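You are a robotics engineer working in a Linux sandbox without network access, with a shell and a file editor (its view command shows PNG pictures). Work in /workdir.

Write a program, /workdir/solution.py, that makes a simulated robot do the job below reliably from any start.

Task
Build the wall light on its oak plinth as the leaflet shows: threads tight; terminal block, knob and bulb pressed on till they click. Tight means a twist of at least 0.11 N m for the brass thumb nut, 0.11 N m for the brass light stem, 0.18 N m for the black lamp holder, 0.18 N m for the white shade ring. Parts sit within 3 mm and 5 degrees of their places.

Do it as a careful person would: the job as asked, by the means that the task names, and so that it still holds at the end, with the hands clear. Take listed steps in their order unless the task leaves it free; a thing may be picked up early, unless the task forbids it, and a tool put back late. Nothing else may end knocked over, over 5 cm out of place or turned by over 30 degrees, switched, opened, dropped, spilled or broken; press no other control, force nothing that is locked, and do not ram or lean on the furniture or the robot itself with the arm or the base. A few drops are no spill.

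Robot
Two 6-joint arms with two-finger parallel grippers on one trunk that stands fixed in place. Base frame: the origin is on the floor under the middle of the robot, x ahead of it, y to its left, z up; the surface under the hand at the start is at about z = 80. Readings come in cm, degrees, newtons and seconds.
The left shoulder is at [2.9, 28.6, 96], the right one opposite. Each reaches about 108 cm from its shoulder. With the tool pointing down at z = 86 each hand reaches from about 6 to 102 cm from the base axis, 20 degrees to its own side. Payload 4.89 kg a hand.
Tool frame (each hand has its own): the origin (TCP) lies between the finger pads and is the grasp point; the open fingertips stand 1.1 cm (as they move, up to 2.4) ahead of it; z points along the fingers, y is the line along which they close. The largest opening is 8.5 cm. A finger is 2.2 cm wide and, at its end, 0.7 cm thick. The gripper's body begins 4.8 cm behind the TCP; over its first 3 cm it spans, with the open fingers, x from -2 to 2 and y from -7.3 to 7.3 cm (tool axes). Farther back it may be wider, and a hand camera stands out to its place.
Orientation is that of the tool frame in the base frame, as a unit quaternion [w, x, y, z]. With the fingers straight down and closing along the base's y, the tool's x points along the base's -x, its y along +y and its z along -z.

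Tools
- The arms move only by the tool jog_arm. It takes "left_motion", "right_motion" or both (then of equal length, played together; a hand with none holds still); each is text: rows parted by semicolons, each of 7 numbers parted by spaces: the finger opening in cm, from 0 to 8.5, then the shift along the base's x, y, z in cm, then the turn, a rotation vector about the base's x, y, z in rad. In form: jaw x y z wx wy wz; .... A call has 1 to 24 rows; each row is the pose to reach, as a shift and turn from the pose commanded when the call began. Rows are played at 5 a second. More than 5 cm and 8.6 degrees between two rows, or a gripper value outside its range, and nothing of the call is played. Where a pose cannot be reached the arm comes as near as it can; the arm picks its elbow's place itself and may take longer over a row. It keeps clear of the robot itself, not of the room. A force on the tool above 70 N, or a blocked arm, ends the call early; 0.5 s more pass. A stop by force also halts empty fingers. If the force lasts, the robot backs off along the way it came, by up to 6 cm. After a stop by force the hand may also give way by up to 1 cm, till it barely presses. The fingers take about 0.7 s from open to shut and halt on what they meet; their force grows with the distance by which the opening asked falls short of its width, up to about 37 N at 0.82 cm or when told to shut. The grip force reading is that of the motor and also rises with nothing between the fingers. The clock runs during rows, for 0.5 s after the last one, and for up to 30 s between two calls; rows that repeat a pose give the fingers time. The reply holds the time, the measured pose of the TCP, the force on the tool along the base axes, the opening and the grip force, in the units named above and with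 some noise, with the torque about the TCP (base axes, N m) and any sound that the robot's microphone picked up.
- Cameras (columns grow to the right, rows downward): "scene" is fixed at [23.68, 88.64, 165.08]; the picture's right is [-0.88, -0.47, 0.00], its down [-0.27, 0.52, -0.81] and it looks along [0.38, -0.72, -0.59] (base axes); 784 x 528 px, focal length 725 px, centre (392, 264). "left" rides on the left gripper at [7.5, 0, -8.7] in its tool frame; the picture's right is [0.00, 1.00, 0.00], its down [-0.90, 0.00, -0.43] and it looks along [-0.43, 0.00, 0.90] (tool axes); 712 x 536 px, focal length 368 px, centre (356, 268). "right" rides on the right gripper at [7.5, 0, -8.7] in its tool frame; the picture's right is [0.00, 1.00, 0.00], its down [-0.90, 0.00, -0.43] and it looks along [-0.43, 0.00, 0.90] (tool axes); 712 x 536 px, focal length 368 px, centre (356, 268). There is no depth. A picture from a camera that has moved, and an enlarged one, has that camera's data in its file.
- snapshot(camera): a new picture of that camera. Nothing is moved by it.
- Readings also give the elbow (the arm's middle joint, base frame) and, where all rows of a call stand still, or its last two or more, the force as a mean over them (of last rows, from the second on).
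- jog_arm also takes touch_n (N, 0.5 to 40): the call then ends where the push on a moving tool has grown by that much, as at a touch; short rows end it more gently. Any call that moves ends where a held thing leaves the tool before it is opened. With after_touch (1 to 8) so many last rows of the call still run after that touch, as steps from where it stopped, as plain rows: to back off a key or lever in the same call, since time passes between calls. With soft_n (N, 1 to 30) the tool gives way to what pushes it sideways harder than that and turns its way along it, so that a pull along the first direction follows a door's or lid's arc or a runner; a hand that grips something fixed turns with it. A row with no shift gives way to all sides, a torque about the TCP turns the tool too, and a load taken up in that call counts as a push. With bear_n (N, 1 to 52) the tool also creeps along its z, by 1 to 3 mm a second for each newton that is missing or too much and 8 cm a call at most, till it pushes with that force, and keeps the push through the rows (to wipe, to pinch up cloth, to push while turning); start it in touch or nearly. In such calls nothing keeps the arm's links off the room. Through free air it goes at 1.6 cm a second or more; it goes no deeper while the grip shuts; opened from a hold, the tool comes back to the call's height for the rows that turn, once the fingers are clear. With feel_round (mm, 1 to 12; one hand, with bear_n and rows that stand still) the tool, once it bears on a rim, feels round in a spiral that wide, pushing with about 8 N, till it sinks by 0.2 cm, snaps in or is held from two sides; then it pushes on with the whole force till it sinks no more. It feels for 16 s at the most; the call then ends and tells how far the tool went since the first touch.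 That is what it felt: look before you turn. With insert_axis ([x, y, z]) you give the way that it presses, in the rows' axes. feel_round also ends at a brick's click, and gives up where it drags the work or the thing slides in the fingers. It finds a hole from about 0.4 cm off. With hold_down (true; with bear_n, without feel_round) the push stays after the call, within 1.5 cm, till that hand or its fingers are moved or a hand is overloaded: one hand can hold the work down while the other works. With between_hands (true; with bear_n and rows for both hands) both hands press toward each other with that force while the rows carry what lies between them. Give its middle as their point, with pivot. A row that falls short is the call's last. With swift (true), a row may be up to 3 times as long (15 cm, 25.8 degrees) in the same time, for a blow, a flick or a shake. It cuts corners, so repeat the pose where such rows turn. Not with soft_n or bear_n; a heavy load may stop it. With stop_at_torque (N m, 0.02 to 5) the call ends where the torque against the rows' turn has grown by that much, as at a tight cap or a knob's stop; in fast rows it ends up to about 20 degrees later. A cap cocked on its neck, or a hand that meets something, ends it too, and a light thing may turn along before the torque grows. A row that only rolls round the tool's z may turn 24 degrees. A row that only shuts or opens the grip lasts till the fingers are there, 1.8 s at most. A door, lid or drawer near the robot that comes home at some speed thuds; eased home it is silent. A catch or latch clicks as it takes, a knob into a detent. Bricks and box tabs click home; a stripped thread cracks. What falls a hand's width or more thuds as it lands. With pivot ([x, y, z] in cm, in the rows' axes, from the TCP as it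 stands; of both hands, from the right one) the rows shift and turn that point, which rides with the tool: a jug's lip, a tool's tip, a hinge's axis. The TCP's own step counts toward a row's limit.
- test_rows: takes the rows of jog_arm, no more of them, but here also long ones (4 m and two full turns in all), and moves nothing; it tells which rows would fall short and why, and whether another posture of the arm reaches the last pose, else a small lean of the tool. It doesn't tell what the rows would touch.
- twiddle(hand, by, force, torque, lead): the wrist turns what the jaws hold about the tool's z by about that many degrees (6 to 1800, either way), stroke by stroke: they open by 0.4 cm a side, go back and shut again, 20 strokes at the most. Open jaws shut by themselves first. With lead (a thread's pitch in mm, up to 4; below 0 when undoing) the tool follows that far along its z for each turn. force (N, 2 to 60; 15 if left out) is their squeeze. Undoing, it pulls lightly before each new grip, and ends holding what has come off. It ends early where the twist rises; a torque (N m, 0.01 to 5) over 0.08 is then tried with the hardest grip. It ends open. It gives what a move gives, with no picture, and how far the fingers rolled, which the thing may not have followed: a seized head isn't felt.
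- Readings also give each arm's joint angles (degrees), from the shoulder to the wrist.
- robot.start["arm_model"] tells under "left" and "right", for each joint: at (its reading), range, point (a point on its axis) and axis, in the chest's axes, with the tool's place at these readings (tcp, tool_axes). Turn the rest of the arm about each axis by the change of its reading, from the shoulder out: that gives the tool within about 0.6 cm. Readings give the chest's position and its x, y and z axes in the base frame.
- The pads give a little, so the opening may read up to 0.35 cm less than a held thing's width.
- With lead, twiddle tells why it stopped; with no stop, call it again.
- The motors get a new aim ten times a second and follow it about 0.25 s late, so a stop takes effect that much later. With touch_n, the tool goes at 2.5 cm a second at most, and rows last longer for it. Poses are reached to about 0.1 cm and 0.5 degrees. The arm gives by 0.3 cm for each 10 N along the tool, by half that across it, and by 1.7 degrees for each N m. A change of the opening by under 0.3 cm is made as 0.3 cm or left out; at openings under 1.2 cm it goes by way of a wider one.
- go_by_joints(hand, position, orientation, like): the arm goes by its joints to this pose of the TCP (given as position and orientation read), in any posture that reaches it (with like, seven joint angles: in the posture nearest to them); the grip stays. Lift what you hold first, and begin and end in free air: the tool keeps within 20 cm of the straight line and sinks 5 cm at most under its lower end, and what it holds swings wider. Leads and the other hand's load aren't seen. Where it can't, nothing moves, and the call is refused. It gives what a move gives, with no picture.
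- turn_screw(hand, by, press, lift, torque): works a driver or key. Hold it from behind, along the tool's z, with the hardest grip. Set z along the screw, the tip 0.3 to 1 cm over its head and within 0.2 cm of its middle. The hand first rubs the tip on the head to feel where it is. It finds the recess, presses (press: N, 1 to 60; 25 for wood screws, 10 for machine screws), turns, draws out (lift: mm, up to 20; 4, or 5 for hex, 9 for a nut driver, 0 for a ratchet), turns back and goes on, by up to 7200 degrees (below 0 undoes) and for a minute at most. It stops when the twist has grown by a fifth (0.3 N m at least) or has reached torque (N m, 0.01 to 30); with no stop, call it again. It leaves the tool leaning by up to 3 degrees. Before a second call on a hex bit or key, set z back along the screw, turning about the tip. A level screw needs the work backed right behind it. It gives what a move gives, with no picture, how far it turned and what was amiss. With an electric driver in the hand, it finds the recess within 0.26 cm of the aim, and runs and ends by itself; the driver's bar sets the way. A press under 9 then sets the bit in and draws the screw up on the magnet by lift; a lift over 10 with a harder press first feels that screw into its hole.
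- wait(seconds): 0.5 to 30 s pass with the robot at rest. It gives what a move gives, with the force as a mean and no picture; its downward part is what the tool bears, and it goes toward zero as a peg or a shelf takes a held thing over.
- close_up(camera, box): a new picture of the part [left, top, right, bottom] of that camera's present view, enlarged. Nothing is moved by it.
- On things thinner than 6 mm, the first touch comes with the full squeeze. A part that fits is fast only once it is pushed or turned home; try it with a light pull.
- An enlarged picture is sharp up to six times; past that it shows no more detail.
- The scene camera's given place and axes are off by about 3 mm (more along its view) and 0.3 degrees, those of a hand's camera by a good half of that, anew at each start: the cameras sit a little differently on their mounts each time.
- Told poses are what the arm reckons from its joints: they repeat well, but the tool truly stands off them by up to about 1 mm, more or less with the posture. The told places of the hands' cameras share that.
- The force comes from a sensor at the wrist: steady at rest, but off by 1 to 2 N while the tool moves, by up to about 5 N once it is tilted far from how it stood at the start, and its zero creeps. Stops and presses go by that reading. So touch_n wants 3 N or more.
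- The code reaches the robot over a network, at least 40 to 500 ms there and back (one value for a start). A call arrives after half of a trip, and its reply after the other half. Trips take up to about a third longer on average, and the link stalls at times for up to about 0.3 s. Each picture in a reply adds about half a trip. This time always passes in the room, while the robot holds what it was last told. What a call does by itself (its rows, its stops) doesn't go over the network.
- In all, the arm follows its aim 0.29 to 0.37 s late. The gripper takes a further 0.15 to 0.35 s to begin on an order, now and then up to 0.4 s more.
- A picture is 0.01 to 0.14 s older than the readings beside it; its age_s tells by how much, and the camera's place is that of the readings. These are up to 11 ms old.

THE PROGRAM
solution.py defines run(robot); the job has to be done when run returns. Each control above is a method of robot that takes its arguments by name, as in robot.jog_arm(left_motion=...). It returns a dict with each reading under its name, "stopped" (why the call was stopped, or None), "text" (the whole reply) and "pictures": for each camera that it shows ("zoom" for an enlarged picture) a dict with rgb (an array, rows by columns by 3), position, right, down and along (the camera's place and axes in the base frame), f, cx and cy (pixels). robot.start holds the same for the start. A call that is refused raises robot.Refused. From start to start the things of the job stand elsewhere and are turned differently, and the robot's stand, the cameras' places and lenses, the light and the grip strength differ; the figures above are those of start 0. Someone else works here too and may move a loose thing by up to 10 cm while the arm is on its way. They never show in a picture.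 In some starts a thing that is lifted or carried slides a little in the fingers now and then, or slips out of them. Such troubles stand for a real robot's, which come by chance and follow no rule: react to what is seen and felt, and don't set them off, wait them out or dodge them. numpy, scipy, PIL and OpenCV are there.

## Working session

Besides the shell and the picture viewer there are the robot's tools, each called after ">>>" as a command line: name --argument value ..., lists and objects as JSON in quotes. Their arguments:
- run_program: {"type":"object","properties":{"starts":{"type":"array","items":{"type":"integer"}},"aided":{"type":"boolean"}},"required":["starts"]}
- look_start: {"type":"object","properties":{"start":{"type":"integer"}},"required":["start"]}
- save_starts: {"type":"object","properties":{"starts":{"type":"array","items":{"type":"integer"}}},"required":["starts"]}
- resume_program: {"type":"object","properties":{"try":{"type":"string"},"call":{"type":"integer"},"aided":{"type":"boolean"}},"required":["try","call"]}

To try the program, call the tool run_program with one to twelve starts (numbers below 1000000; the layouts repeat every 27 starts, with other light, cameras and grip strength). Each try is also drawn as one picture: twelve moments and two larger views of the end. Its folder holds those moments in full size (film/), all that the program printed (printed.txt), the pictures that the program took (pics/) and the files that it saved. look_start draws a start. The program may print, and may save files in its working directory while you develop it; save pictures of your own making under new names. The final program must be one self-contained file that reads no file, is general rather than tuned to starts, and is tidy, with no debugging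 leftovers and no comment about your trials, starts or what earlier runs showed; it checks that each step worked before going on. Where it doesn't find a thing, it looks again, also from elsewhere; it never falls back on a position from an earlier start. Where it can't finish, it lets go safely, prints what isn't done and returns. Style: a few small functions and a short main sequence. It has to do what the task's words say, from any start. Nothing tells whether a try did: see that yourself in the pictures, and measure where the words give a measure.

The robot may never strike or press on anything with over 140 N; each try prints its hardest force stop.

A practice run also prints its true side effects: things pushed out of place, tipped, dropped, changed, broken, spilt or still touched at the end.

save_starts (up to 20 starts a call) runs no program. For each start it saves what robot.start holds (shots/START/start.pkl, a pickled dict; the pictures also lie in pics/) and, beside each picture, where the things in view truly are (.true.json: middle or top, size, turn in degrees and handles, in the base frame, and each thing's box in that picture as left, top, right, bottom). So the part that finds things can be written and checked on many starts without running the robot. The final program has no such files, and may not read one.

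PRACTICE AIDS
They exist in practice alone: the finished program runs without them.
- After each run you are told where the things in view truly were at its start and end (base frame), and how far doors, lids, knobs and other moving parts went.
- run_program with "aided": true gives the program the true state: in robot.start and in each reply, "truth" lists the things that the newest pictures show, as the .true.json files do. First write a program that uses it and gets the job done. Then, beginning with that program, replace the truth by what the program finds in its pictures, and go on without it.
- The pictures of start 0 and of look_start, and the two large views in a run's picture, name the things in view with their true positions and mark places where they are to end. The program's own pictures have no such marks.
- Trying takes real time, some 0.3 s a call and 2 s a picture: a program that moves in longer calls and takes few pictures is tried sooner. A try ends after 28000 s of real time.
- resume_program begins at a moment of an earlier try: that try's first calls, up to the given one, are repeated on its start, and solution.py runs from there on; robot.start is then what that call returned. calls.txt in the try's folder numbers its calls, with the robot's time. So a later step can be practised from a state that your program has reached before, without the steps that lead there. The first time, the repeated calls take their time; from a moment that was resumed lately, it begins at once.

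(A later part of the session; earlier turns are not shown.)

>>> run_program --starts '[108,109,110,111,113,114,116,117,120,122,123,130]'

```text
start 108: the program ran to its end; ended at 48 s after 30 calls; force stops 0; side effects: none; picture: runs/013_start108/film.png
truly, at the start (base frame, cm): brass cover rose middle [89.1, 5.8, 83.4], turned -90.0 degrees; brass gallery cup middle [76.5, 5.0, 81.5], turned -90.0 degrees; green enamel shade middle [87.9, -33.5, 82.4], turned 2.0 degrees; lever terminal block middle [70.2, 7.7, 81.6], turned 101.0 degrees; brass thumb nut middle [87.8, 16.7, 81.7], turned 113.0 degrees; brass thumb nut middle [64.7, 21.3, 80.8], turned -21.0 degrees; black dimmer knob middle [67.4, -11.6, 81.7], turned -90.0 degrees; brass light stem middle [83.2, 23.5, 80.9], turned 99.0 degrees; black lamp holder middle [54.2, -14.0, 82.2], turned -99.0 degrees; white shade ring middle [73.1, -44.0, 80.6], turned 178.0 degrees; opal globe bulb middle [57.3, -29.2, 81.9], turned 32.0 degrees; oak moulding middle [72.0, -54.0, 84.0], turned -90.0 degrees; drill driver chuck middle [88.7, 31.0, 100.7], turned to -0.0 degrees (shut 0.0, open 360.0); green block battery middle [79.0, -48.0, 80.8], turned -90.0 degrees; oak light plinth middle [81.0, -10.0, 83.9], turned -90.0 degrees; smoke detector test button middle [84.8, -53.0, 83.4], slid to -0.0 (shut 0.0, open 0.4)
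truly, at the end (base frame, cm): brass cover rose middle [89.1, 5.8, 83.4], turned -90.0 degrees; brass gallery cup middle [76.5, 5.0, 81.5], turned -90.0 degrees; green enamel shade middle [87.9, -33.5, 82.4], turned 2.0 degrees; lever terminal block middle [70.2, 7.7, 81.6], turned 101.0 degrees; brass thumb nut middle [87.8, 16.7, 81.7], turned 113.0 degrees; brass thumb nut middle [64.7, 21.3, 80.8], turned -21.0 degrees; black dimmer knob middle [67.4, -11.6, 81.7], turned -90.0 degrees; brass light stem middle [83.2, 23.5, 80.9], turned 99.0 degrees; black lamp holder middle [54.2, -14.0, 82.2], turned -99.0 degrees; white shade ring middle [73.1, -44.0, 80.6], turned 178.0 degrees; opal globe bulb middle [57.3, -29.2, 81.9], turned 32.0 degrees; oak moulding middle [72.0, -54.0, 84.0], turned -90.0 degrees
truly, parts that move: drill driver chuck turns from 0 (shut) to 360 (open) degrees: -0 at the start, -0 to -0 on the way, -0 at the end; smoke detector test button slides from 0 (shut) to 4 (open) mm: -0 at the start, -0 to -0 on the way, -0 at the end; drill driver trigger slides from 0 (shut) to 8 (open) mm: -0 at the start, -0 to -0 on the way, -0 at the end; drill driver direction switch slides from 0 (shut) to 8 (open) mm: 0 at the start, 0 to 0 on the way, 0 at the end; drill driver battery release button slides from 0 (shut) to 4 (open) mm: -0 at the start, -0 to -0 on the way, -0 at the end; arbor press ram slides from 0 (shut) to 40 (open) mm: -0 at the start, -0 to -0 on the way, -0 at the end; arbor press lever turns from 0 (shut) to 100 (open) degrees: -0 at the start, -0 to -0 on the way, -0 at the end; glue gun switch turns from -8 (shut) to 8 (open) degrees: -8 at the start, -8 to -8 on the way, -8 at the end
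Sat Dec 26 05:58:01 2026
cal 0.6754137571262464 [ 7.302  0.009 -8.51 ]
cal 0.8046086235100127 [ 7.608  0.037 -8.75 ]
Sat Dec 26 05:59:10 2026

start 109: the program ran to its end; ended at 43 s after 30 calls; force stops 0; side effects: none; picture: runs/013_start109/film.png
truly, at the start (base frame, cm): brass cover rose middle [86.5, 13.5, 83.4], turned -90.0 degrees; brass gallery cup middle [76.3, 15.0, 81.5], turned 18.0 degrees; green enamel shade middle [84.8, -25.7, 82.4], turned 77.0 degrees; lever terminal block middle [69.9, 16.9, 81.6], turned 66.0 degrees; brass thumb nut middle [83.5, 24.3, 81.7], turned 66.0 degrees; brass thumb nut middle [62.8, 27.0, 80.8], turned 47.0 degrees; black dimmer knob middle [64.8, -4.4, 80.8], turned 84.0 degrees; brass light stem middle [62.1, -0.1, 80.9], turned 14.0 degrees; black lamp holder middle [59.9, -11.2, 82.2], turned -144.0 degrees; white shade ring middle [68.2, -38.6, 80.6], turned -19.0 degrees; opal globe bulb middle [71.5, -25.2, 84.1], turned -90.0 degrees; drill driver chuck middle [88.7, 36.0, 100.7], turned to -0.0 degrees (shut 0.0, open 360.0); drill driver trigger middle [98.2, 36.0, 95.9], slid to -0.0 (shut 0.0, open 0.8); drill driver middle [99.5, 36.0, 94.4], turned 90.0 degrees; blue crew t-shirt middle [84.0, 51.3, 84.5], its own corners (two of the hem, then the upper outer ends) [[73.2, 50.5, 80.8], [85.0, 51.9, 80.1], [73.7, 44.8, 80.1], [76.7, 57.2, 80.1]], the middle of its top edge [96.7, 48.1, 80.3], 11% lying open; drill driver direction switch middle [101.2, 35.6, 97.4], slid to 0.0 (shut 0.0, open 0.8)
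truly, at the end (base frame, cm): brass cover rose middle [86.5, 13.5, 83.4], turned -90.0 degrees; brass gallery cup middle [76.3, 15.0, 81.5], turned 18.0 degrees; green enamel shade middle [84.8, -25.7, 82.4], turned 77.0 degrees; lever terminal block middle [69.9, 16.9, 81.6], turned 66.0 degrees; brass thumb nut middle [83.5, 24.3, 81.7], turned 66.0 degrees; brass thumb nut middle [62.8, 27.0, 80.8], turned 47.0 degrees; black dimmer knob middle [64.8, -4.4, 80.8], turned 84.0 degrees; brass light stem middle [62.1, -0.1, 80.9], turned 14.0 degrees; black lamp holder middle [59.9, -11.2, 82.2], turned -144.0 degrees; white shade ring middle [68.2, -38.6, 80.6], turned -19.0 degrees; opal globe bulb middle [71.5, -25.2, 84.1], turned -90.0 degrees; oak moulding middle [72.0, -49.0, 84.0], turned -90.0 degrees
truly, parts that move: drill driver chuck turns from 0 (shut) to 360 (open) degrees: -0 at the start, -0 to -0 on the way, -0 at the end; drill driver trigger slides from 0 (shut) to 8 (open) mm: -0 at the start, -0 to -0 on the way, -0 at the end; drill driver direction switch slides from 0 (shut) to 8 (open) mm: 0 at the start, 0 to 0 on the way, 0 at the end; arbor press ram slides from 0 (shut) to 40 (open) mm: -0 at the start, -0 to -0 on the way, -0 at the end; smoke detector test button slides from 0 (shut) to 4 (open) mm: -0 at the start, -0 to -0 on the way, -0 at the end; glue gun switch turns from -8 (shut) to 8 (open) degrees: -8 at the start, -8 to -8 on the way, -8 at the end
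Sat Dec 26 05:58:05 2026
cal 0.8188892757153224 [ 7.584 -0.053 -8.738]
cal 0.8476573218279804 [ 7.314 -0.093 -8.254]
Sat Dec 26 05:59:08 2026

start 110: the program ran to its end; ended at 50 s after 30 calls; force stops 0; side effects: none; picture: runs/013_start110/film.png
truly, at the start (base frame, cm): brass cover rose middle [89.6, 21.2, 83.4], turned 84.0 degrees; brass gallery cup middle [78.0, 34.2, 80.6], turned -127.0 degrees; green enamel shade middle [88.8, -21.7, 82.4], turned 100.0 degrees; lever terminal block middle [66.5, 5.2, 81.4], turned 6.0 degrees; brass thumb nut middle [69.9, 9.9, 81.7], turned 97.0 degrees; brass thumb nut middle [66.1, 26.5, 80.8], turned 7.0 degrees; black dimmer knob middle [59.4, -6.6, 80.8], turned 70.0 degrees; brass light stem middle [90.9, 40.3, 80.9], turned -117.0 degrees; black lamp holder middle [70.2, -10.6, 83.1], turned 31.0 degrees; white shade ring middle [67.3, -25.8, 81.5], turned -66.0 degrees; opal globe bulb middle [60.4, -21.2, 81.9], turned -127.0 degrees; drill driver chuck middle [88.7, 41.0, 100.7], turned to -0.0 degrees (shut 0.0, open 360.0); oak light plinth middle [81.0, 0.0, 83.9], turned -90.0 degrees; oak moulding middle [72.0, -44.0, 84.0], turned -90.0 degrees; wall light kit board middle [81.0, 0.0, 81.0], turned -90.0 degrees
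truly, at the end (base frame, cm): brass cover rose middle [89.6, 21.2, 83.4], turned 84.0 degrees; brass gallery cup middle [78.0, 34.2, 80.6], turned -127.0 degrees; green enamel shade middle [88.8, -21.7, 82.4], turned 100.0 degrees; lever terminal block middle [66.5, 5.2, 81.4], turned 6.0 degrees; brass thumb nut middle [69.9, 9.9, 81.7], turned 97.0 degrees; brass thumb nut middle [66.1, 26.5, 80.8], turned 7.0 degrees; black dimmer knob middle [59.4, -6.6, 80.8], turned 70.0 degrees; brass light stem middle [90.9, 40.3, 80.9], turned -117.0 degrees; black lamp holder middle [70.2, -10.6, 83.1], turned 31.0 degrees; white shade ring middle [67.3, -25.8, 81.5], turned -66.0 degrees; opal globe bulb middle [60.4, -21.2, 81.9], turned -127.0 degrees; oak moulding middle [72.0, -44.0, 84.0], turned -90.0 degrees
truly, parts that move: drill driver chuck turns from 0 (shut) to 360 (open) degrees: -0 at the start, -0 to -0 on the way, -0 at the end; drill driver trigger slides from 0 (shut) to 8 (open) mm: -0 at the start, -0 to -0 on the way, -0 at the end; drill driver direction switch slides from 0 (shut) to 8 (open) mm: 0 at the start, 0 to 0 on the way, 0 at the end; arbor press ram slides from 0 (shut) to 40 (open) mm: -0 at the start, -0 to -0 on the way, -0 at the end; fluted dowel slides from 0 (shut) to 25 (open) mm: 0 at the start, 0 to 0 on the way, 0 at the end; glue gun trigger slides from 0 (shut) to 12 (open) mm: -0 at the start, -0 to -0 on the way, -0 at the end; smoke detector test button slides from 0 (shut) to 4 (open) mm: -0 at the start, -0 to -0 on the way, -0 at the end; glue gun switch turns from -8 (shut) to 8 (open) degrees: -8 at the start, -8 to -8 on the way, -8 at the end
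Sat Dec 26 05:56:43 2026
cal 0.7851999140136101 [ 7.476  0.173 -8.829]
cal 0.8295629184947282 [ 7.435 -0.163 -8.862]
Sat Dec 26 05:58:00 2026

start 111: the program ran to its end; ended at 48 s after 30 calls; force stops 0; side effects: none; picture: runs/013_start111/film.png
truly, at the start (base frame, cm): brass cover rose middle [91.5, 23.5, 83.4], turned -90.0 degrees; brass gallery cup middle [80.0, 39.4, 80.6], turned 153.0 degrees; green enamel shade middle [92.3, -17.7, 82.4], turned 102.0 degrees; lever terminal block middle [91.7, 34.6, 81.6], turned -172.0 degrees; brass thumb nut middle [75.1, 18.4, 81.7], turned 146.0 degrees; brass thumb nut middle [65.3, 30.6, 80.8], turned 96.0 degrees; black dimmer knob middle [68.4, -9.1, 80.8], turned -175.0 degrees; brass light stem middle [79.8, 29.8, 81.8], turned 1.0 degrees; black lamp holder middle [75.3, 8.0, 83.1], turned 178.0 degrees; white shade ring middle [63.9, -20.4, 80.6], turned 83.0 degrees; opal globe bulb middle [76.5, -15.2, 84.1], turned -90.0 degrees; oak moulding middle [77.0, -39.0, 84.0], turned -90.0 degrees
truly, at the end (base frame, cm): brass cover rose middle [91.5, 23.5, 83.4], turned -90.0 degrees; brass gallery cup middle [80.0, 39.4, 80.6], turned 153.0 degrees; green enamel shade middle [92.3, -17.7, 82.4], turned 102.0 degrees; lever terminal block middle [91.7, 34.6, 81.6], turned -172.0 degrees; brass thumb nut middle [75.1, 18.4, 81.7], turned 146.0 degrees; brass thumb nut middle [65.3, 30.6, 80.8], turned 96.0 degrees; black dimmer knob middle [68.4, -9.1, 80.8], turned -175.0 degrees; brass light stem middle [79.8, 29.8, 81.8], turned 1.0 degrees; black lamp holder middle [75.3, 8.0, 83.1], turned 178.0 degrees; white shade ring middle [63.9, -20.4, 80.6], turned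 83.0 degrees; opal globe bulb middle [76.5, -15.2, 84.1], turned -90.0 degrees
truly, parts that move: drill driver chuck turns from 0 (shut) to 360 (open) degrees: -0 at the start, -0 to -0 on the way, -0 at the end; drill driver battery release button slides from 0 (shut) to 4 (open) mm: -0 at the start, -0 to -0 on the way, -0 at the end; arbor press ram slides from 0 (shut) to 40 (open) mm: -0 at the start, -0 to -0 on the way, -0 at the end; arbor press lever turns from 0 (shut) to 100 (open) degrees: -0 at the start, -0 to -0 on the way, -0 at the end; smoke detector test button slides from 0 (shut) to 4 (open) mm: -0 at the start, -0 to -0 on the way, -0 at the end; glue gun switch turns from -8 (shut) to 8 (open) degrees: -8 at the start, -8 to -8 on the way, -8 at the end
Sat Dec 26 05:59:13 2026
cal 0.7996060532709739 [ 7.355  0.088 -8.618]
cal 0.7856658209707013 [ 7.378 -0.139 -8.72 ]
Sat Dec 26 06:00:17 2026

start 113: the program ran to its end; ended at 47 s after 30 calls; force stops 0; side effects: none; picture: runs/013_start113/film.png
truly, at the start (base frame, cm): brass cover rose middle [86.5, 23.5, 83.4], turned -90.0 degrees; brass gallery cup middle [67.4, 13.0, 81.5], turned 123.0 degrees; green enamel shade middle [88.6, -18.0, 82.4], turned -4.0 degrees; lever terminal block middle [86.3, 32.2, 81.6], turned -53.0 degrees; brass thumb nut middle [73.2, 29.4, 81.7], turned 98.0 degrees; brass thumb nut middle [68.1, 29.0, 81.7], turned -114.0 degrees; black dimmer knob middle [60.8, 0.0, 80.8], turned 173.0 degrees; brass light stem middle [78.7, 38.5, 81.1], turned 5.0 degrees; black lamp holder middle [68.2, -8.5, 83.1], turned -26.0 degrees; white shade ring middle [70.7, -26.4, 81.4], turned -155.0 degrees; opal globe bulb middle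 [58.3, -17.7, 81.9], turned -179.0 degrees; drill driver chuck middle [88.7, 46.0, 100.7], turned to -0.0 degrees (shut 0.0, open 360.0); oak light plinth middle [81.0, 5.0, 83.9], turned -90.0 degrees; oak moulding middle [72.0, -39.0, 84.0], turned -90.0 degrees; wall light kit board middle [81.0, 5.0, 81.0], turned -90.0 degrees; green block battery middle [79.0, -33.0, 80.8], turned -90.0 degrees
truly, at the end (base frame, cm): brass cover rose middle [86.5, 23.5, 83.4], turned -90.0 degrees; brass gallery cup middle [67.4, 13.0, 81.5], turned 123.0 degrees; green enamel shade middle [88.6, -18.0, 82.4], turned -4.0 degrees; lever terminal block middle [86.3, 32.2, 81.6], turned -53.0 degrees; brass thumb nut middle [73.2, 29.4, 81.7], turned 98.0 degrees; brass thumb nut middle [68.1, 29.0, 81.7], turned -114.0 degrees; black dimmer knob middle [60.8, 0.0, 80.8], turned 173.0 degrees; brass light stem middle [78.7, 38.5, 81.1], turned 5.0 degrees; black lamp holder middle [68.2, -8.5, 83.1], turned -26.0 degrees; white shade ring middle [70.7, -26.4, 81.4], turned -155.0 degrees; opal globe bulb middle [58.3, -17.7, 81.9], turned -179.0 degrees; oak moulding middle [72.0, -39.0, 84.0], turned -90.0 degrees; glue gun switch middle [80.0, -57.0, 94.9], turned to -8.0 degrees (shut -8.0, open 8.0)
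truly, parts that move: drill driver chuck turns from 0 (shut) to 360 (open) degrees: -0 at the start, -0 to -0 on the way, -0 at the end; glue gun switch turns from -8 (shut) to 8 (open) degrees: -8 at the start, -8 to -8 on the way, -8 at the end; drill driver battery release button slides from 0 (shut) to 4 (open) mm: -0 at the start, -0 to -0 on the way, -0 at the end; drill driver direction switch slides from 0 (shut) to 8 (open) mm: 0 at the start, 0 to 0 on the way, 0 at the end; arbor press ram slides from 0 (shut) to 40 (open) mm: -0 at the start, -0 to -0 on the way, -0 at the end; arbor press lever turns from 0 (shut) to 100 (open) degrees: -0 at the start, -0 to -0 on the way, -0 at the end; smoke detector test button slides from 0 (shut) to 4 (open) mm: -0 at the start, -0 to -0 on the way, -0 at the end
Sat Dec 26 05:56:43 2026
cal 0.7319039225040009 [ 7.495 -0.132 -8.673]
cal 0.756395086949859 [ 7.437 -0.031 -8.73 ]
Sat Dec 26 05:57:56 2026

start 114: the program ran to its end; ended at 48 s after 30 calls; force stops 0; side effects: none; picture: runs/013_start114/film.png
truly, at the start (base frame, cm): brass cover rose middle [88.8, 22.1, 83.4], turned 75.0 degrees; brass gallery cup middle [93.1, 33.4, 81.5], turned -38.0 degrees; green enamel shade middle [90.5, -16.5, 82.4], turned -90.0 degrees; lever terminal block middle [71.3, 19.6, 81.3], turned 3.0 degrees; brass thumb nut middle [72.3, 13.0, 81.7], turned -126.0 degrees; brass thumb nut middle [74.0, 32.7, 81.7], turned 2.0 degrees; black dimmer knob middle [70.8, -3.5, 81.3], turned -137.0 degrees; brass light stem middle [74.7, 38.7, 81.2], turned -21.0 degrees; black lamp holder middle [74.8, 5.8, 83.1], turned -96.0 degrees; white shade ring middle [71.1, -27.1, 81.1], turned 71.0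 degrees; opal globe bulb middle [65.5, -11.3, 81.9], turned 107.0 degrees; oak moulding middle [77.0, -39.0, 84.0], turned -90.0 degrees; green block battery middle [84.0, -33.0, 80.8], turned -90.0 degrees; glue gun switch middle [85.0, -57.0, 94.9], turned to -8.0 degrees (shut -8.0, open 8.0)
truly, at the end (base frame, cm): brass cover rose middle [88.8, 22.1, 83.4], turned 75.0 degrees; brass gallery cup middle [93.1, 33.4, 81.5], turned -38.0 degrees; green enamel shade middle [90.5, -16.5, 82.4], turned -90.0 degrees; lever terminal block middle [71.3, 19.6, 81.3], turned 3.0 degrees; brass thumb nut middle [72.3, 13.0, 81.7], turned -126.0 degrees; brass thumb nut middle [74.0, 32.7, 81.7], turned 2.0 degrees; black dimmer knob middle [70.8, -3.5, 81.3], turned -137.0 degrees; brass light stem middle [74.7, 38.7, 81.2], turned -21.0 degrees; black lamp holder middle [74.8, 5.8, 83.1], turned -96.0 degrees; white shade ring middle [71.1, -27.1, 81.1], turned 71.0 degrees; opal globe bulb middle [65.5, -11.3, 81.9], turned 107.0 degrees
truly, parts that move: glue gun switch turns from -8 (shut) to 8 (open) degrees: -8 at the start, -8 to -8 on the way, -8 at the end; drill driver chuck turns from 0 (shut) to 360 (open) degrees: -0 at the start, -0 to -0 on the way, -0 at the end; drill driver trigger slides from 0 (shut) to 8 (open) mm: -0 at the start, -0 to -0 on the way, -0 at the end; drill driver direction switch slides from 0 (shut) to 8 (open) mm: 0 at the start, 0 to 0 on the way, 0 at the end; arbor press ram slides from 0 (shut) to 40 (open) mm: -0 at the start, -0 to -0 on the way, -0 at the end; arbor press lever turns from 0 (shut) to 100 (open) degrees: -0 at the start, -0 to -0 on the way, -0 at the end; glue gun trigger slides from 0 (shut) to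 12 (open) mm: -0 at the start, -0 to -0 on the way, -0 at the end
Sat Dec 26 05:58:11 2026
cal 0.7000873101295056 [ 7.397e+00 -5.000e-03 -8.346e+00]
cal 0.8251229448109625 [ 7.718  0.075 -8.736]
Sat Dec 26 05:59:16 2026

start 116: the program ran to its end; ended at 49 s after 30 calls; force stops 0; side effects: none; picture: runs/013_start116/film.png
truly, at the start (base frame, cm): brass cover rose middle [91.8, 9.8, 83.4], turned 127.0 degrees; brass gallery cup middle [79.6, 22.6, 81.2], turned -179.0 degrees; green enamel shade middle [90.5, -31.5, 82.4], turned -90.0 degrees; lever terminal block middle [73.2, -2.5, 81.6], turned 172.0 degrees; brass thumb nut middle [84.2, 20.7, 81.7], turned -158.0 degrees; brass thumb nut middle [66.2, 15.4, 80.8], turned 148.0 degrees; black dimmer knob middle [68.1, -20.7, 80.8], turned 102.0 degrees; brass light stem middle [79.1, 2.6, 81.8], turned -173.0 degrees; black lamp holder middle [76.5, -24.0, 83.1], turned -90.0 degrees; white shade ring middle [71.6, -40.6, 81.2], turned -108.0 degrees; opal globe bulb middle [69.5, -32.1, 82.1], turned 26.0 degrees; oak moulding middle [77.0, -54.0, 84.0], turned -90.0 degrees; green block battery middle [84.0, -48.0, 80.8], turned -90.0 degrees
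truly, at the end (base frame, cm): brass cover rose middle [91.8, 9.8, 83.4], turned 127.0 degrees; brass gallery cup middle [79.6, 22.6, 81.2], turned -179.0 degrees; green enamel shade middle [90.5, -31.5, 82.4], turned -90.0 degrees; lever terminal block middle [73.2, -2.5, 81.6], turned 172.0 degrees; brass thumb nut middle [84.2, 20.7, 81.7], turned -158.0 degrees; brass thumb nut middle [66.2, 15.4, 80.8], turned 148.0 degrees; black dimmer knob middle [68.1, -20.7, 80.8], turned 102.0 degrees; brass light stem middle [79.1, 2.6, 81.8], turned -173.0 degrees; black lamp holder middle [76.5, -24.0, 83.1], turned -90.0 degrees; white shade ring middle [71.6, -40.6, 81.2], turned -108.0 degrees; opal globe bulb middle [69.5, -32.1, 82.1], turned 26.0 degrees
truly, parts that move: drill driver chuck turns from 0 (shut) to 360 (open) degrees: -0 at the start, -0 to -0 on the way, -0 at the end; drill driver trigger slides from 0 (shut) to 8 (open) mm: -0 at the start, -0 to -0 on the way, -0 at the end; drill driver direction switch slides from 0 (shut) to 8 (open) mm: 0 at the start, 0 to 0 on the way, 0 at the end; drill driver battery release button slides from 0 (shut) to 4 (open) mm: -0 at the start, -0 to -0 on the way, -0 at the end; glue gun switch turns from -8 (shut) to 8 (open) degrees: -8 at the start, -8 to -8 on the way, -8 at the end; smoke detector test button slides from 0 (shut) to 4 (open) mm: -0 at the start, -0 to -0 on the way, -0 at the end; arbor press ram slides from 0 (shut) to 40 (open) mm: -0 at the start, -0 to -0 on the way, -0 at the end
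Sat Dec 26 05:56:40 2026
cal 0.7835436618491808 [ 7.162 -0.284 -8.292]
cal 0.7387180105633384 [ 7.594 -0.057 -8.74 ]
Sat Dec 26 05:57:57 2026

start 117: the program ran to its end; ended at 49 s after 30 calls; force stops 0; side effects: none; picture: runs/013_start117/film.png
truly, at the start (base frame, cm): brass cover rose middle [89.0, 28.2, 83.4], turned -8.0 degrees; brass gallery cup middle [70.9, 28.4, 81.2], turned 179.0 degrees; green enamel shade middle [90.5, -11.5, 82.4], turned -90.0 degrees; lever terminal block middle [74.1, 17.2, 81.6], turned 51.0 degrees; brass thumb nut middle [80.4, 33.8, 81.7], turned 123.0 degrees; brass thumb nut middle [64.4, 36.1, 80.8], turned -72.0 degrees; black dimmer knob middle [74.3, 3.9, 81.7], turned -139.0 degrees; brass light stem middle [85.3, 43.4, 81.2], turned 88.0 degrees; black lamp holder middle [68.5, 0.2, 82.2], turned -65.0 degrees; white shade ring middle [71.3, -23.8, 80.6], turned 178.0 degrees; opal globe bulb middle [65.4, -13.6, 81.9], turned 93.0 degrees; oak moulding middle [77.0, -34.0, 84.0], turned -90.0 degrees; green block battery middle [84.0, -28.0, 80.8], turned -90.0 degrees; smoke detector test button middle [89.8, -33.0, 83.4], slid to -0.0 (shut 0.0, open 0.4)
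truly, at the end (base frame, cm): brass cover rose middle [89.0, 28.2, 83.4], turned -8.0 degrees; brass gallery cup middle [70.9, 28.4, 81.2], turned 179.0 degrees; green enamel shade middle [90.5, -11.5, 82.4], turned -90.0 degrees; lever terminal block middle [74.1, 17.2, 81.6], turned 51.0 degrees; brass thumb nut middle [80.4, 33.8, 81.7], turned 123.0 degrees; brass thumb nut middle [64.4, 36.1, 80.8], turned -72.0 degrees; black dimmer knob middle [74.3, 3.9, 81.7], turned -139.0 degrees; brass light stem middle [85.3, 43.4, 81.2], turned 88.0 degrees; black lamp holder middle [68.5, 0.2, 82.2], turned -65.0 degrees; white shade ring middle [71.3, -23.8, 80.6], turned 178.0 degrees; opal globe bulb middle [65.4, -13.6, 81.9], turned 93.0 degrees
truly, parts that move: smoke detector test button slides from 0 (shut) to 4 (open) mm: -0 at the start, -0 to -0 on the way, -0 at the end; drill driver chuck turns from 0 (shut) to 360 (open) degrees: -0 at the start, -0 to -0 on the way, -0 at the end; drill driver trigger slides from 0 (shut) to 8 (open) mm: -0 at the start, -0 to -0 on the way, -0 at the end; drill driver direction switch slides from 0 (shut) to 8 (open) mm: 0 at the start, 0 to 0 on the way, 0 at the end; arbor press ram slides from 0 (shut) to 40 (open) mm: -0 at the start, -0 to -0 on the way, -0 at the end; arbor press lever turns from 0 (shut) to 100 (open) degrees: -0 at the start, -0 to -0 on the way, -0 at the end; glue gun switch turns from -8 (shut) to 8 (open) degrees: -8 at the start, -8 to -8 on the way, -8 at the end; glue gun trigger slides from 0 (shut) to 12 (open) mm: -0 at the start, -0 to -0 on the way, -0 at the end
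Sat Dec 26 05:59:16 2026
cal 0.739932190694261 [ 7.271 -0.088 -8.547]
cal 0.7451204682728281 [ 7.672  0.04  -8.822]
Sat Dec 26 06:00:20 2026

start 120: the program ran to its end; ended at 45 s after 30 calls; force stops 0; side effects: none; picture: runs/013_start120/film.png
truly, at the start (base frame, cm): brass cover rose middle [87.7, 6.9, 83.4], turned -179.0 degrees; brass gallery cup middle [73.8, 6.5, 81.5], turned -5.0 degrees; green enamel shade middle [85.5, -31.5, 82.4], turned -90.0 degrees; lever terminal block middle [65.2, 8.8, 80.9], turned -95.0 degrees; brass thumb nut middle [85.7, 16.6, 81.7], turned 99.0 degrees; brass thumb nut middle [69.0, 23.4, 80.8], turned 153.0 degrees; black dimmer knob middle [69.2, -5.8, 81.7], turned 67.0 degrees; brass light stem middle [74.5, 11.0, 81.8], turned 37.0 degrees; black lamp holder middle [67.8, -14.2, 83.1], turned -72.0 degrees; white shade ring middle [71.4, -41.9, 81.2], turned 91.0 degrees; opal globe bulb middle [61.1, -33.8, 81.9], turned 126.0 degrees; drill driver chuck middle [88.7, 31.0, 100.7], turned to -0.0 degrees (shut 0.0, open 360.0); oak moulding middle [72.0, -54.0, 84.0], turned -90.0 degrees; green block battery middle [79.0, -48.0, 80.8], turned -90.0 degrees; smoke detector test button middle [84.8, -53.0, 83.4], slid to -0.0 (shut 0.0, open 0.4); drill driver trigger middle [98.2, 31.0, 95.9], slid to -0.0 (shut 0.0, open 0.8)
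truly, at the end (base frame, cm): brass cover rose middle [87.7, 6.9, 83.4], turned -179.0 degrees; brass gallery cup middle [73.8, 6.5, 81.5], turned -5.0 degrees; green enamel shade middle [85.5, -31.5, 82.4], turned -90.0 degrees; lever terminal block middle [65.2, 8.8, 80.9], turned -95.0 degrees; brass thumb nut middle [85.7, 16.6, 81.7], turned 99.0 degrees; brass thumb nut middle [69.0, 23.4, 80.8], turned 153.0 degrees; black dimmer knob middle [69.2, -5.8, 81.7], turned 67.0 degrees; brass light stem middle [74.5, 11.0, 81.8], turned 37.0 degrees; black lamp holder middle [67.8, -14.2, 83.1], turned -72.0 degrees; white shade ring middle [71.4, -41.9, 81.2], turned 91.0 degrees; opal globe bulb middle [61.1, -33.8, 81.9], turned 126.0 degrees; oak moulding middle [72.0, -54.0, 84.0], turned -90.0 degrees
truly, parts that move: drill driver chuck turns from 0 (shut) to 360 (open) degrees: -0 at the start, -0 to -0 on the way, -0 at the end; smoke detector test button slides from 0 (shut) to 4 (open) mm: -0 at the start, -0 to -0 on the way, -0 at the end; drill driver trigger slides from 0 (shut) to 8 (open) mm: -0 at the start, -0 to -0 on the way, -0 at the end; drill driver direction switch slides from 0 (shut) to 8 (open) mm: 0 at the start, 0 to 0 on the way, 0 at the end; drill driver battery release button slides from 0 (shut) to 4 (open) mm: -0 at the start, -0 to -0 on the way, -0 at the end; arbor press ram slides from 0 (shut) to 40 (open) mm: -0 at the start, -0 to -0 on the way, -0 at the end; arbor press lever turns from 0 (shut) to 100 (open) degrees: -0 at the start, -0 to -0 on the way, -0 at the end; glue gun switch turns from -8 (shut) to 8 (open) degrees: -8 at the start, -8 to -8 on the way, -8 at the end
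Sat Dec 26 05:56:42 2026
cal 0.8293032443682585 [ 7.353 -0.208 -8.826]
cal 0.7368238742593146 [ 7.418 -0.025 -8.515]
Sat Dec 26 05:57:51 2026

start 122: the program ran to its end; ended at 43 s after 30 calls; force stops 0; side effects: none; picture: runs/013_start122/film.png
truly, at the start (base frame, cm): brass cover rose middle [91.5, 13.5, 83.4], turned -90.0 degrees; brass gallery cup middle [75.4, 15.2, 81.5], turned -153.0 degrees; green enamel shade middle [90.5, -26.5, 82.4], turned -90.0 degrees; lever terminal block middle [77.9, 7.9, 81.6], turned -117.0 degrees; brass thumb nut middle [93.5, 22.8, 81.7], turned -7.0 degrees; brass thumb nut middle [76.9, 25.3, 81.7], turned -15.0 degrees; black dimmer knob middle [70.6, -7.3, 81.3], turned -143.0 degrees; brass light stem middle [87.8, 27.0, 81.5], turned 27.0 degrees; black lamp holder middle [68.4, -1.4, 81.9], turned -85.0 degrees; white shade ring middle [68.5, -39.8, 80.6], turned 0.0 degrees; opal globe bulb middle [76.5, -25.2, 84.1], turned -90.0 degrees
truly, at the end (base frame, cm): brass cover rose middle [91.5, 13.5, 83.4], turned -90.0 degrees; brass gallery cup middle [75.4, 15.2, 81.5], turned -153.0 degrees; green enamel shade middle [90.5, -26.5, 82.4], turned -90.0 degrees; lever terminal block middle [77.9, 7.9, 81.6], turned -117.0 degrees; brass thumb nut middle [93.5, 22.8, 81.7], turned -7.0 degrees; brass thumb nut middle [76.9, 25.3, 81.7], turned -15.0 degrees; black dimmer knob middle [70.6, -7.3, 81.3], turned -143.0 degrees; brass light stem middle [87.8, 27.0, 81.5], turned 27.0 degrees; black lamp holder middle [68.4, -1.4, 81.9], turned -85.0 degrees; white shade ring middle [68.5, -39.8, 80.6], turned 0.0 degrees; opal globe bulb middle [76.5, -25.2, 84.1], turned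 -90.0 degrees
truly, parts that move: drill driver chuck turns from 0 (shut) to 360 (open) degrees: -0 at the start, -0 to -0 on the way, -0 at the end; drill driver battery release button slides from 0 (shut) to 4 (open) mm: -0 at the start, -0 to -0 on the way, -0 at the end; arbor press ram slides from 0 (shut) to 40 (open) mm: -0 at the start, -0 to -0 on the way, -0 at the end; glue gun switch turns from -8 (shut) to 8 (open) degrees: -8 at the start, -8 to -8 on the way, -8 at the end; smoke detector test button slides from 0 (shut) to 4 (open) mm: -0 at the start, -0 to -0 on the way, -0 at the end; glue gun trigger slides from 0 (shut) to 12 (open) mm: -0 at the start, -0 to -0 on the way, -0 at the end
Sat Dec 26 05:58:05 2026
cal 0.698051480882744 [ 7.607  0.113 -8.867]
cal 0.8539574985785237 [ 7.456  0.02  -8.812]
Sat Dec 26 05:59:08 2026

start 123: the program ran to its end; ended at 47 s after 30 calls; force stops 0; side effects: none; picture: runs/013_start123/film.png
truly, at the start (base frame, cm): brass cover rose middle [88.9, 32.0, 83.4], turned 82.0 degrees; brass gallery cup middle [67.3, 29.3, 81.5], turned -71.0 degrees; green enamel shade middle [87.6, -13.2, 82.4], turned 78.0 degrees; lever terminal block middle [68.8, 17.2, 81.6], turned 22.0 degrees; brass thumb nut middle [82.8, 43.3, 80.8], turned -2.0 degrees; brass thumb nut middle [65.2, 36.7, 80.8], turned -94.0 degrees; black dimmer knob middle [56.4, 5.6, 80.8], turned 77.0 degrees; brass light stem middle [68.2, 22.6, 81.8], turned -64.0 degrees; black lamp holder middle [67.5, -1.8, 83.1], turned 51.0 degrees; white shade ring middle [71.6, -19.8, 81.5], turned -44.0 degrees; opal globe bulb middle [57.5, -11.4, 81.9], turned -135.0 degrees; oak moulding middle [72.0, -34.0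, 84.0], turned -90.0 degrees; green block battery middle [79.0, -28.0, 80.8], turned -90.0 degrees; smoke detector test button middle [84.8, -33.0, 83.4], slid to -0.0 (shut 0.0, open 0.4); grey block battery middle [89.0, -33.0, 83.9], turned -90.0 degrees; glue gun switch middle [80.0, -52.0, 94.9], turned to -8.0 degrees (shut -8.0, open 8.0)
truly, at the end (base frame, cm): brass cover rose middle [88.9, 32.0, 83.4], turned 82.0 degrees; brass gallery cup middle [67.3, 29.3, 81.5], turned -71.0 degrees; green enamel shade middle [87.6, -13.2, 82.4], turned 78.0 degrees; lever terminal block middle [68.8, 17.2, 81.6], turned 22.0 degrees; brass thumb nut middle [82.8, 43.3, 80.8], turned -2.0 degrees; brass thumb nut middle [65.2, 36.7, 80.8], turned -94.0 degrees; black dimmer knob middle [56.4, 5.6, 80.8], turned 77.0 degrees; brass light stem middle [68.2, 22.6, 81.8], turned -64.0 degrees; black lamp holder middle [67.5, -1.8, 83.1], turned 51.0 degrees; white shade ring middle [71.6, -19.8, 81.5], turned -44.0 degrees; opal globe bulb middle [57.5, -11.4, 81.9], turned -135.0 degrees; glue gun switch middle [80.0, -52.0, 94.9], turned to -8.0 degrees (shut -8.0, open 8.0); oak moulding middle [72.0, -34.0, 84.0], turned -90.0 degrees; glue gun trigger middle [79.1, -50.5, 88.5], slid to -0.0 (shut 0.0, open 1.2)
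truly, parts that move: smoke detector test button slides from 0 (shut) to 4 (open) mm: -0 at the start, -0 to -0 on the way, -0 at the end; glue gun switch turns from -8 (shut) to 8 (open) degrees: -8 at the start, -8 to -8 on the way, -8 at the end; drill driver chuck turns from 0 (shut) to 360 (open) degrees: -0 at the start, -0 to -0 on the way, -0 at the end; glue gun trigger slides from 0 (shut) to 12 (open) mm: -0 at the start, -0 to -0 on the way, -0 at the end; drill driver direction switch slides from 0 (shut) to 8 (open) mm: 0 at the start, 0 to 0 on the way, 0 at the end; drill driver battery release button slides from 0 (shut) to 4 (open) mm: -0 at the start, -0 to -0 on the way, -0 at the end; arbor press ram slides from 0 (shut) to 40 (open) mm: -0 at the start, -0 to -0 on the way, -0 at the end
Sat Dec 26 05:59:22 2026
cal 0.8572407006328557 [ 7.309 -0.111 -8.56 ]
cal 0.6705641357412105 [ 7.417 -0.066 -8.502]
Sat Dec 26 06:00:26 2026

start 130: the program ran to its end; ended at 52 s after 30 calls; force stops 0; side effects: none; picture: runs/013_start130/film.png
truly, at the start (base frame, cm): brass cover rose middle [91.6, 27.2, 83.4], turned -14.0 degrees; brass gallery cup middle [82.6, 38.1, 81.1], turned -101.0 degrees; green enamel shade middle [90.5, -16.5, 82.4], turned -90.0 degrees; lever terminal block middle [81.2, 26.2, 81.6], turned 142.0 degrees; brass thumb nut middle [74.4, 14.3, 81.7], turned -25.0 degrees; brass thumb nut middle [69.7, 32.6, 80.8], turned 54.0 degrees; black dimmer knob middle [62.5, -7.0, 80.8], turned 39.0 degrees; brass light stem middle [81.0, 18.1, 81.8], turned -142.0 degrees; black lamp holder middle [68.1, 4.8, 81.9], turned 96.0 degrees; white shade ring middle [71.2, -21.3, 81.2], turned 165.0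 degrees; opal globe bulb middle [76.5, -15.2, 84.1], turned -90.0 degrees; oak moulding middle [77.0, -39.0, 84.0], turned -90.0 degrees; green block battery middle [84.0, -33.0, 80.8], turned -90.0 degrees; smoke detector test button middle [89.8, -38.0, 83.4], slid to -0.0 (shut 0.0, open 0.4); grey block battery middle [94.0, -38.0, 83.9], turned -90.0 degrees; smoke detector middle [92.0, -38.0, 81.5], turned -90.0 degrees
truly, at the end (base frame, cm): brass cover rose middle [91.6, 27.2, 83.4], turned -14.0 degrees; brass gallery cup middle [82.6, 38.1, 81.1], turned -101.0 degrees; green enamel shade middle [90.5, -16.5, 82.4], turned -90.0 degrees; lever terminal block middle [81.2, 26.2, 81.6], turned 142.0 degrees; brass thumb nut middle [74.4, 14.3, 81.7], turned -25.0 degrees; brass thumb nut middle [69.7, 32.6, 80.8], turned 54.0 degrees; black dimmer knob middle [62.5, -7.0, 80.8], turned 39.0 degrees; brass light stem middle [81.0, 18.1, 81.8], turned -142.0 degrees; black lamp holder middle [68.1, 4.8, 81.9], turned 96.0 degrees; white shade ring middle [71.2, -21.3, 81.2], turned 165.0 degrees; opal globe bulb middle [76.5, -15.2, 84.1], turned -90.0 degrees
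truly, parts that move: smoke detector test button slides from 0 (shut) to 4 (open) mm: -0 at the start, -0 to -0 on the way, -0 at the end; drill driver chuck turns from 0 (shut) to 360 (open) degrees: -0 at the start, -0 to -0 on the way, -0 at the end; drill driver trigger slides from 0 (shut) to 8 (open) mm: -0 at the start, -0 to -0 on the way, -0 at the end; drill driver direction switch slides from 0 (shut) to 8 (open) mm: 0 at the start, 0 to 0 on the way, 0 at the end; arbor press ram slides from 0 (shut) to 40 (open) mm: -0 at the start, -0 to -0 on the way, -0 at the end; arbor press lever turns from 0 (shut) to 100 (open) degrees: -0 at the start, -0 to -0 on the way, -0 at the end; glue gun switch turns from -8 (shut) to 8 (open) degrees: -8 at the start, -8 to -8 on the way, -8 at the end; glue gun trigger slides from 0 (shut) to 12 (open) mm: -0 at the start, -0 to -0 on the way, -0 at the end
Sat Dec 26 05:59:21 2026
cal 0.7002349843130851 [ 7.426 -0.096 -8.922]
cal 0.7816843955878701 [ 7.378 -0.022 -8.84 ]
Sat Dec 26 06:00:28 2026
```

```bash
cd /workdir; ls; ls dev; wc -l dev/*.py
```

```text
dev
lay.py
pics
runs
shots
solution.py
start0
__pycache__
base.py
dbg.py
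ex.py
fix1.pkl
meas.py
mont.py
mount1.pkl
p1_geometry.py
p2_shapes.py
p3_vision.py
p4_hand.py
plinths.json
rec.py
t1.py
t_cal.py
t_dist.py
t_fing.py
t_fing2.py
t_fing3.py
t_geo.py
t_geo2.py
t_geo3.py
t_geo4.py
tune.py
tune2.py
   49 dev/base.py
   25 dev/dbg.py
   85 dev/ex.py
   31 dev/meas.py
   15 dev/mont.py
   44 dev/p1_geometry.py
  141 dev/p2_shapes.py
   97 dev/p3_vision.py
  113 dev/p4_hand.py
   12 dev/rec.py
   20 dev/t1.py
   41 dev/t_cal.py
   16 dev/t_dist.py
   19 dev/t_fing.py
   43 dev/t_fing2.py
   14 dev/t_fing3.py
   13 dev/t_geo.py
   21 dev/t_geo2.py
   24 dev/t_geo3.py
   25 dev/t_geo4.py
   15 dev/tune.py
   35 dev/tune2.py
  898 total
```

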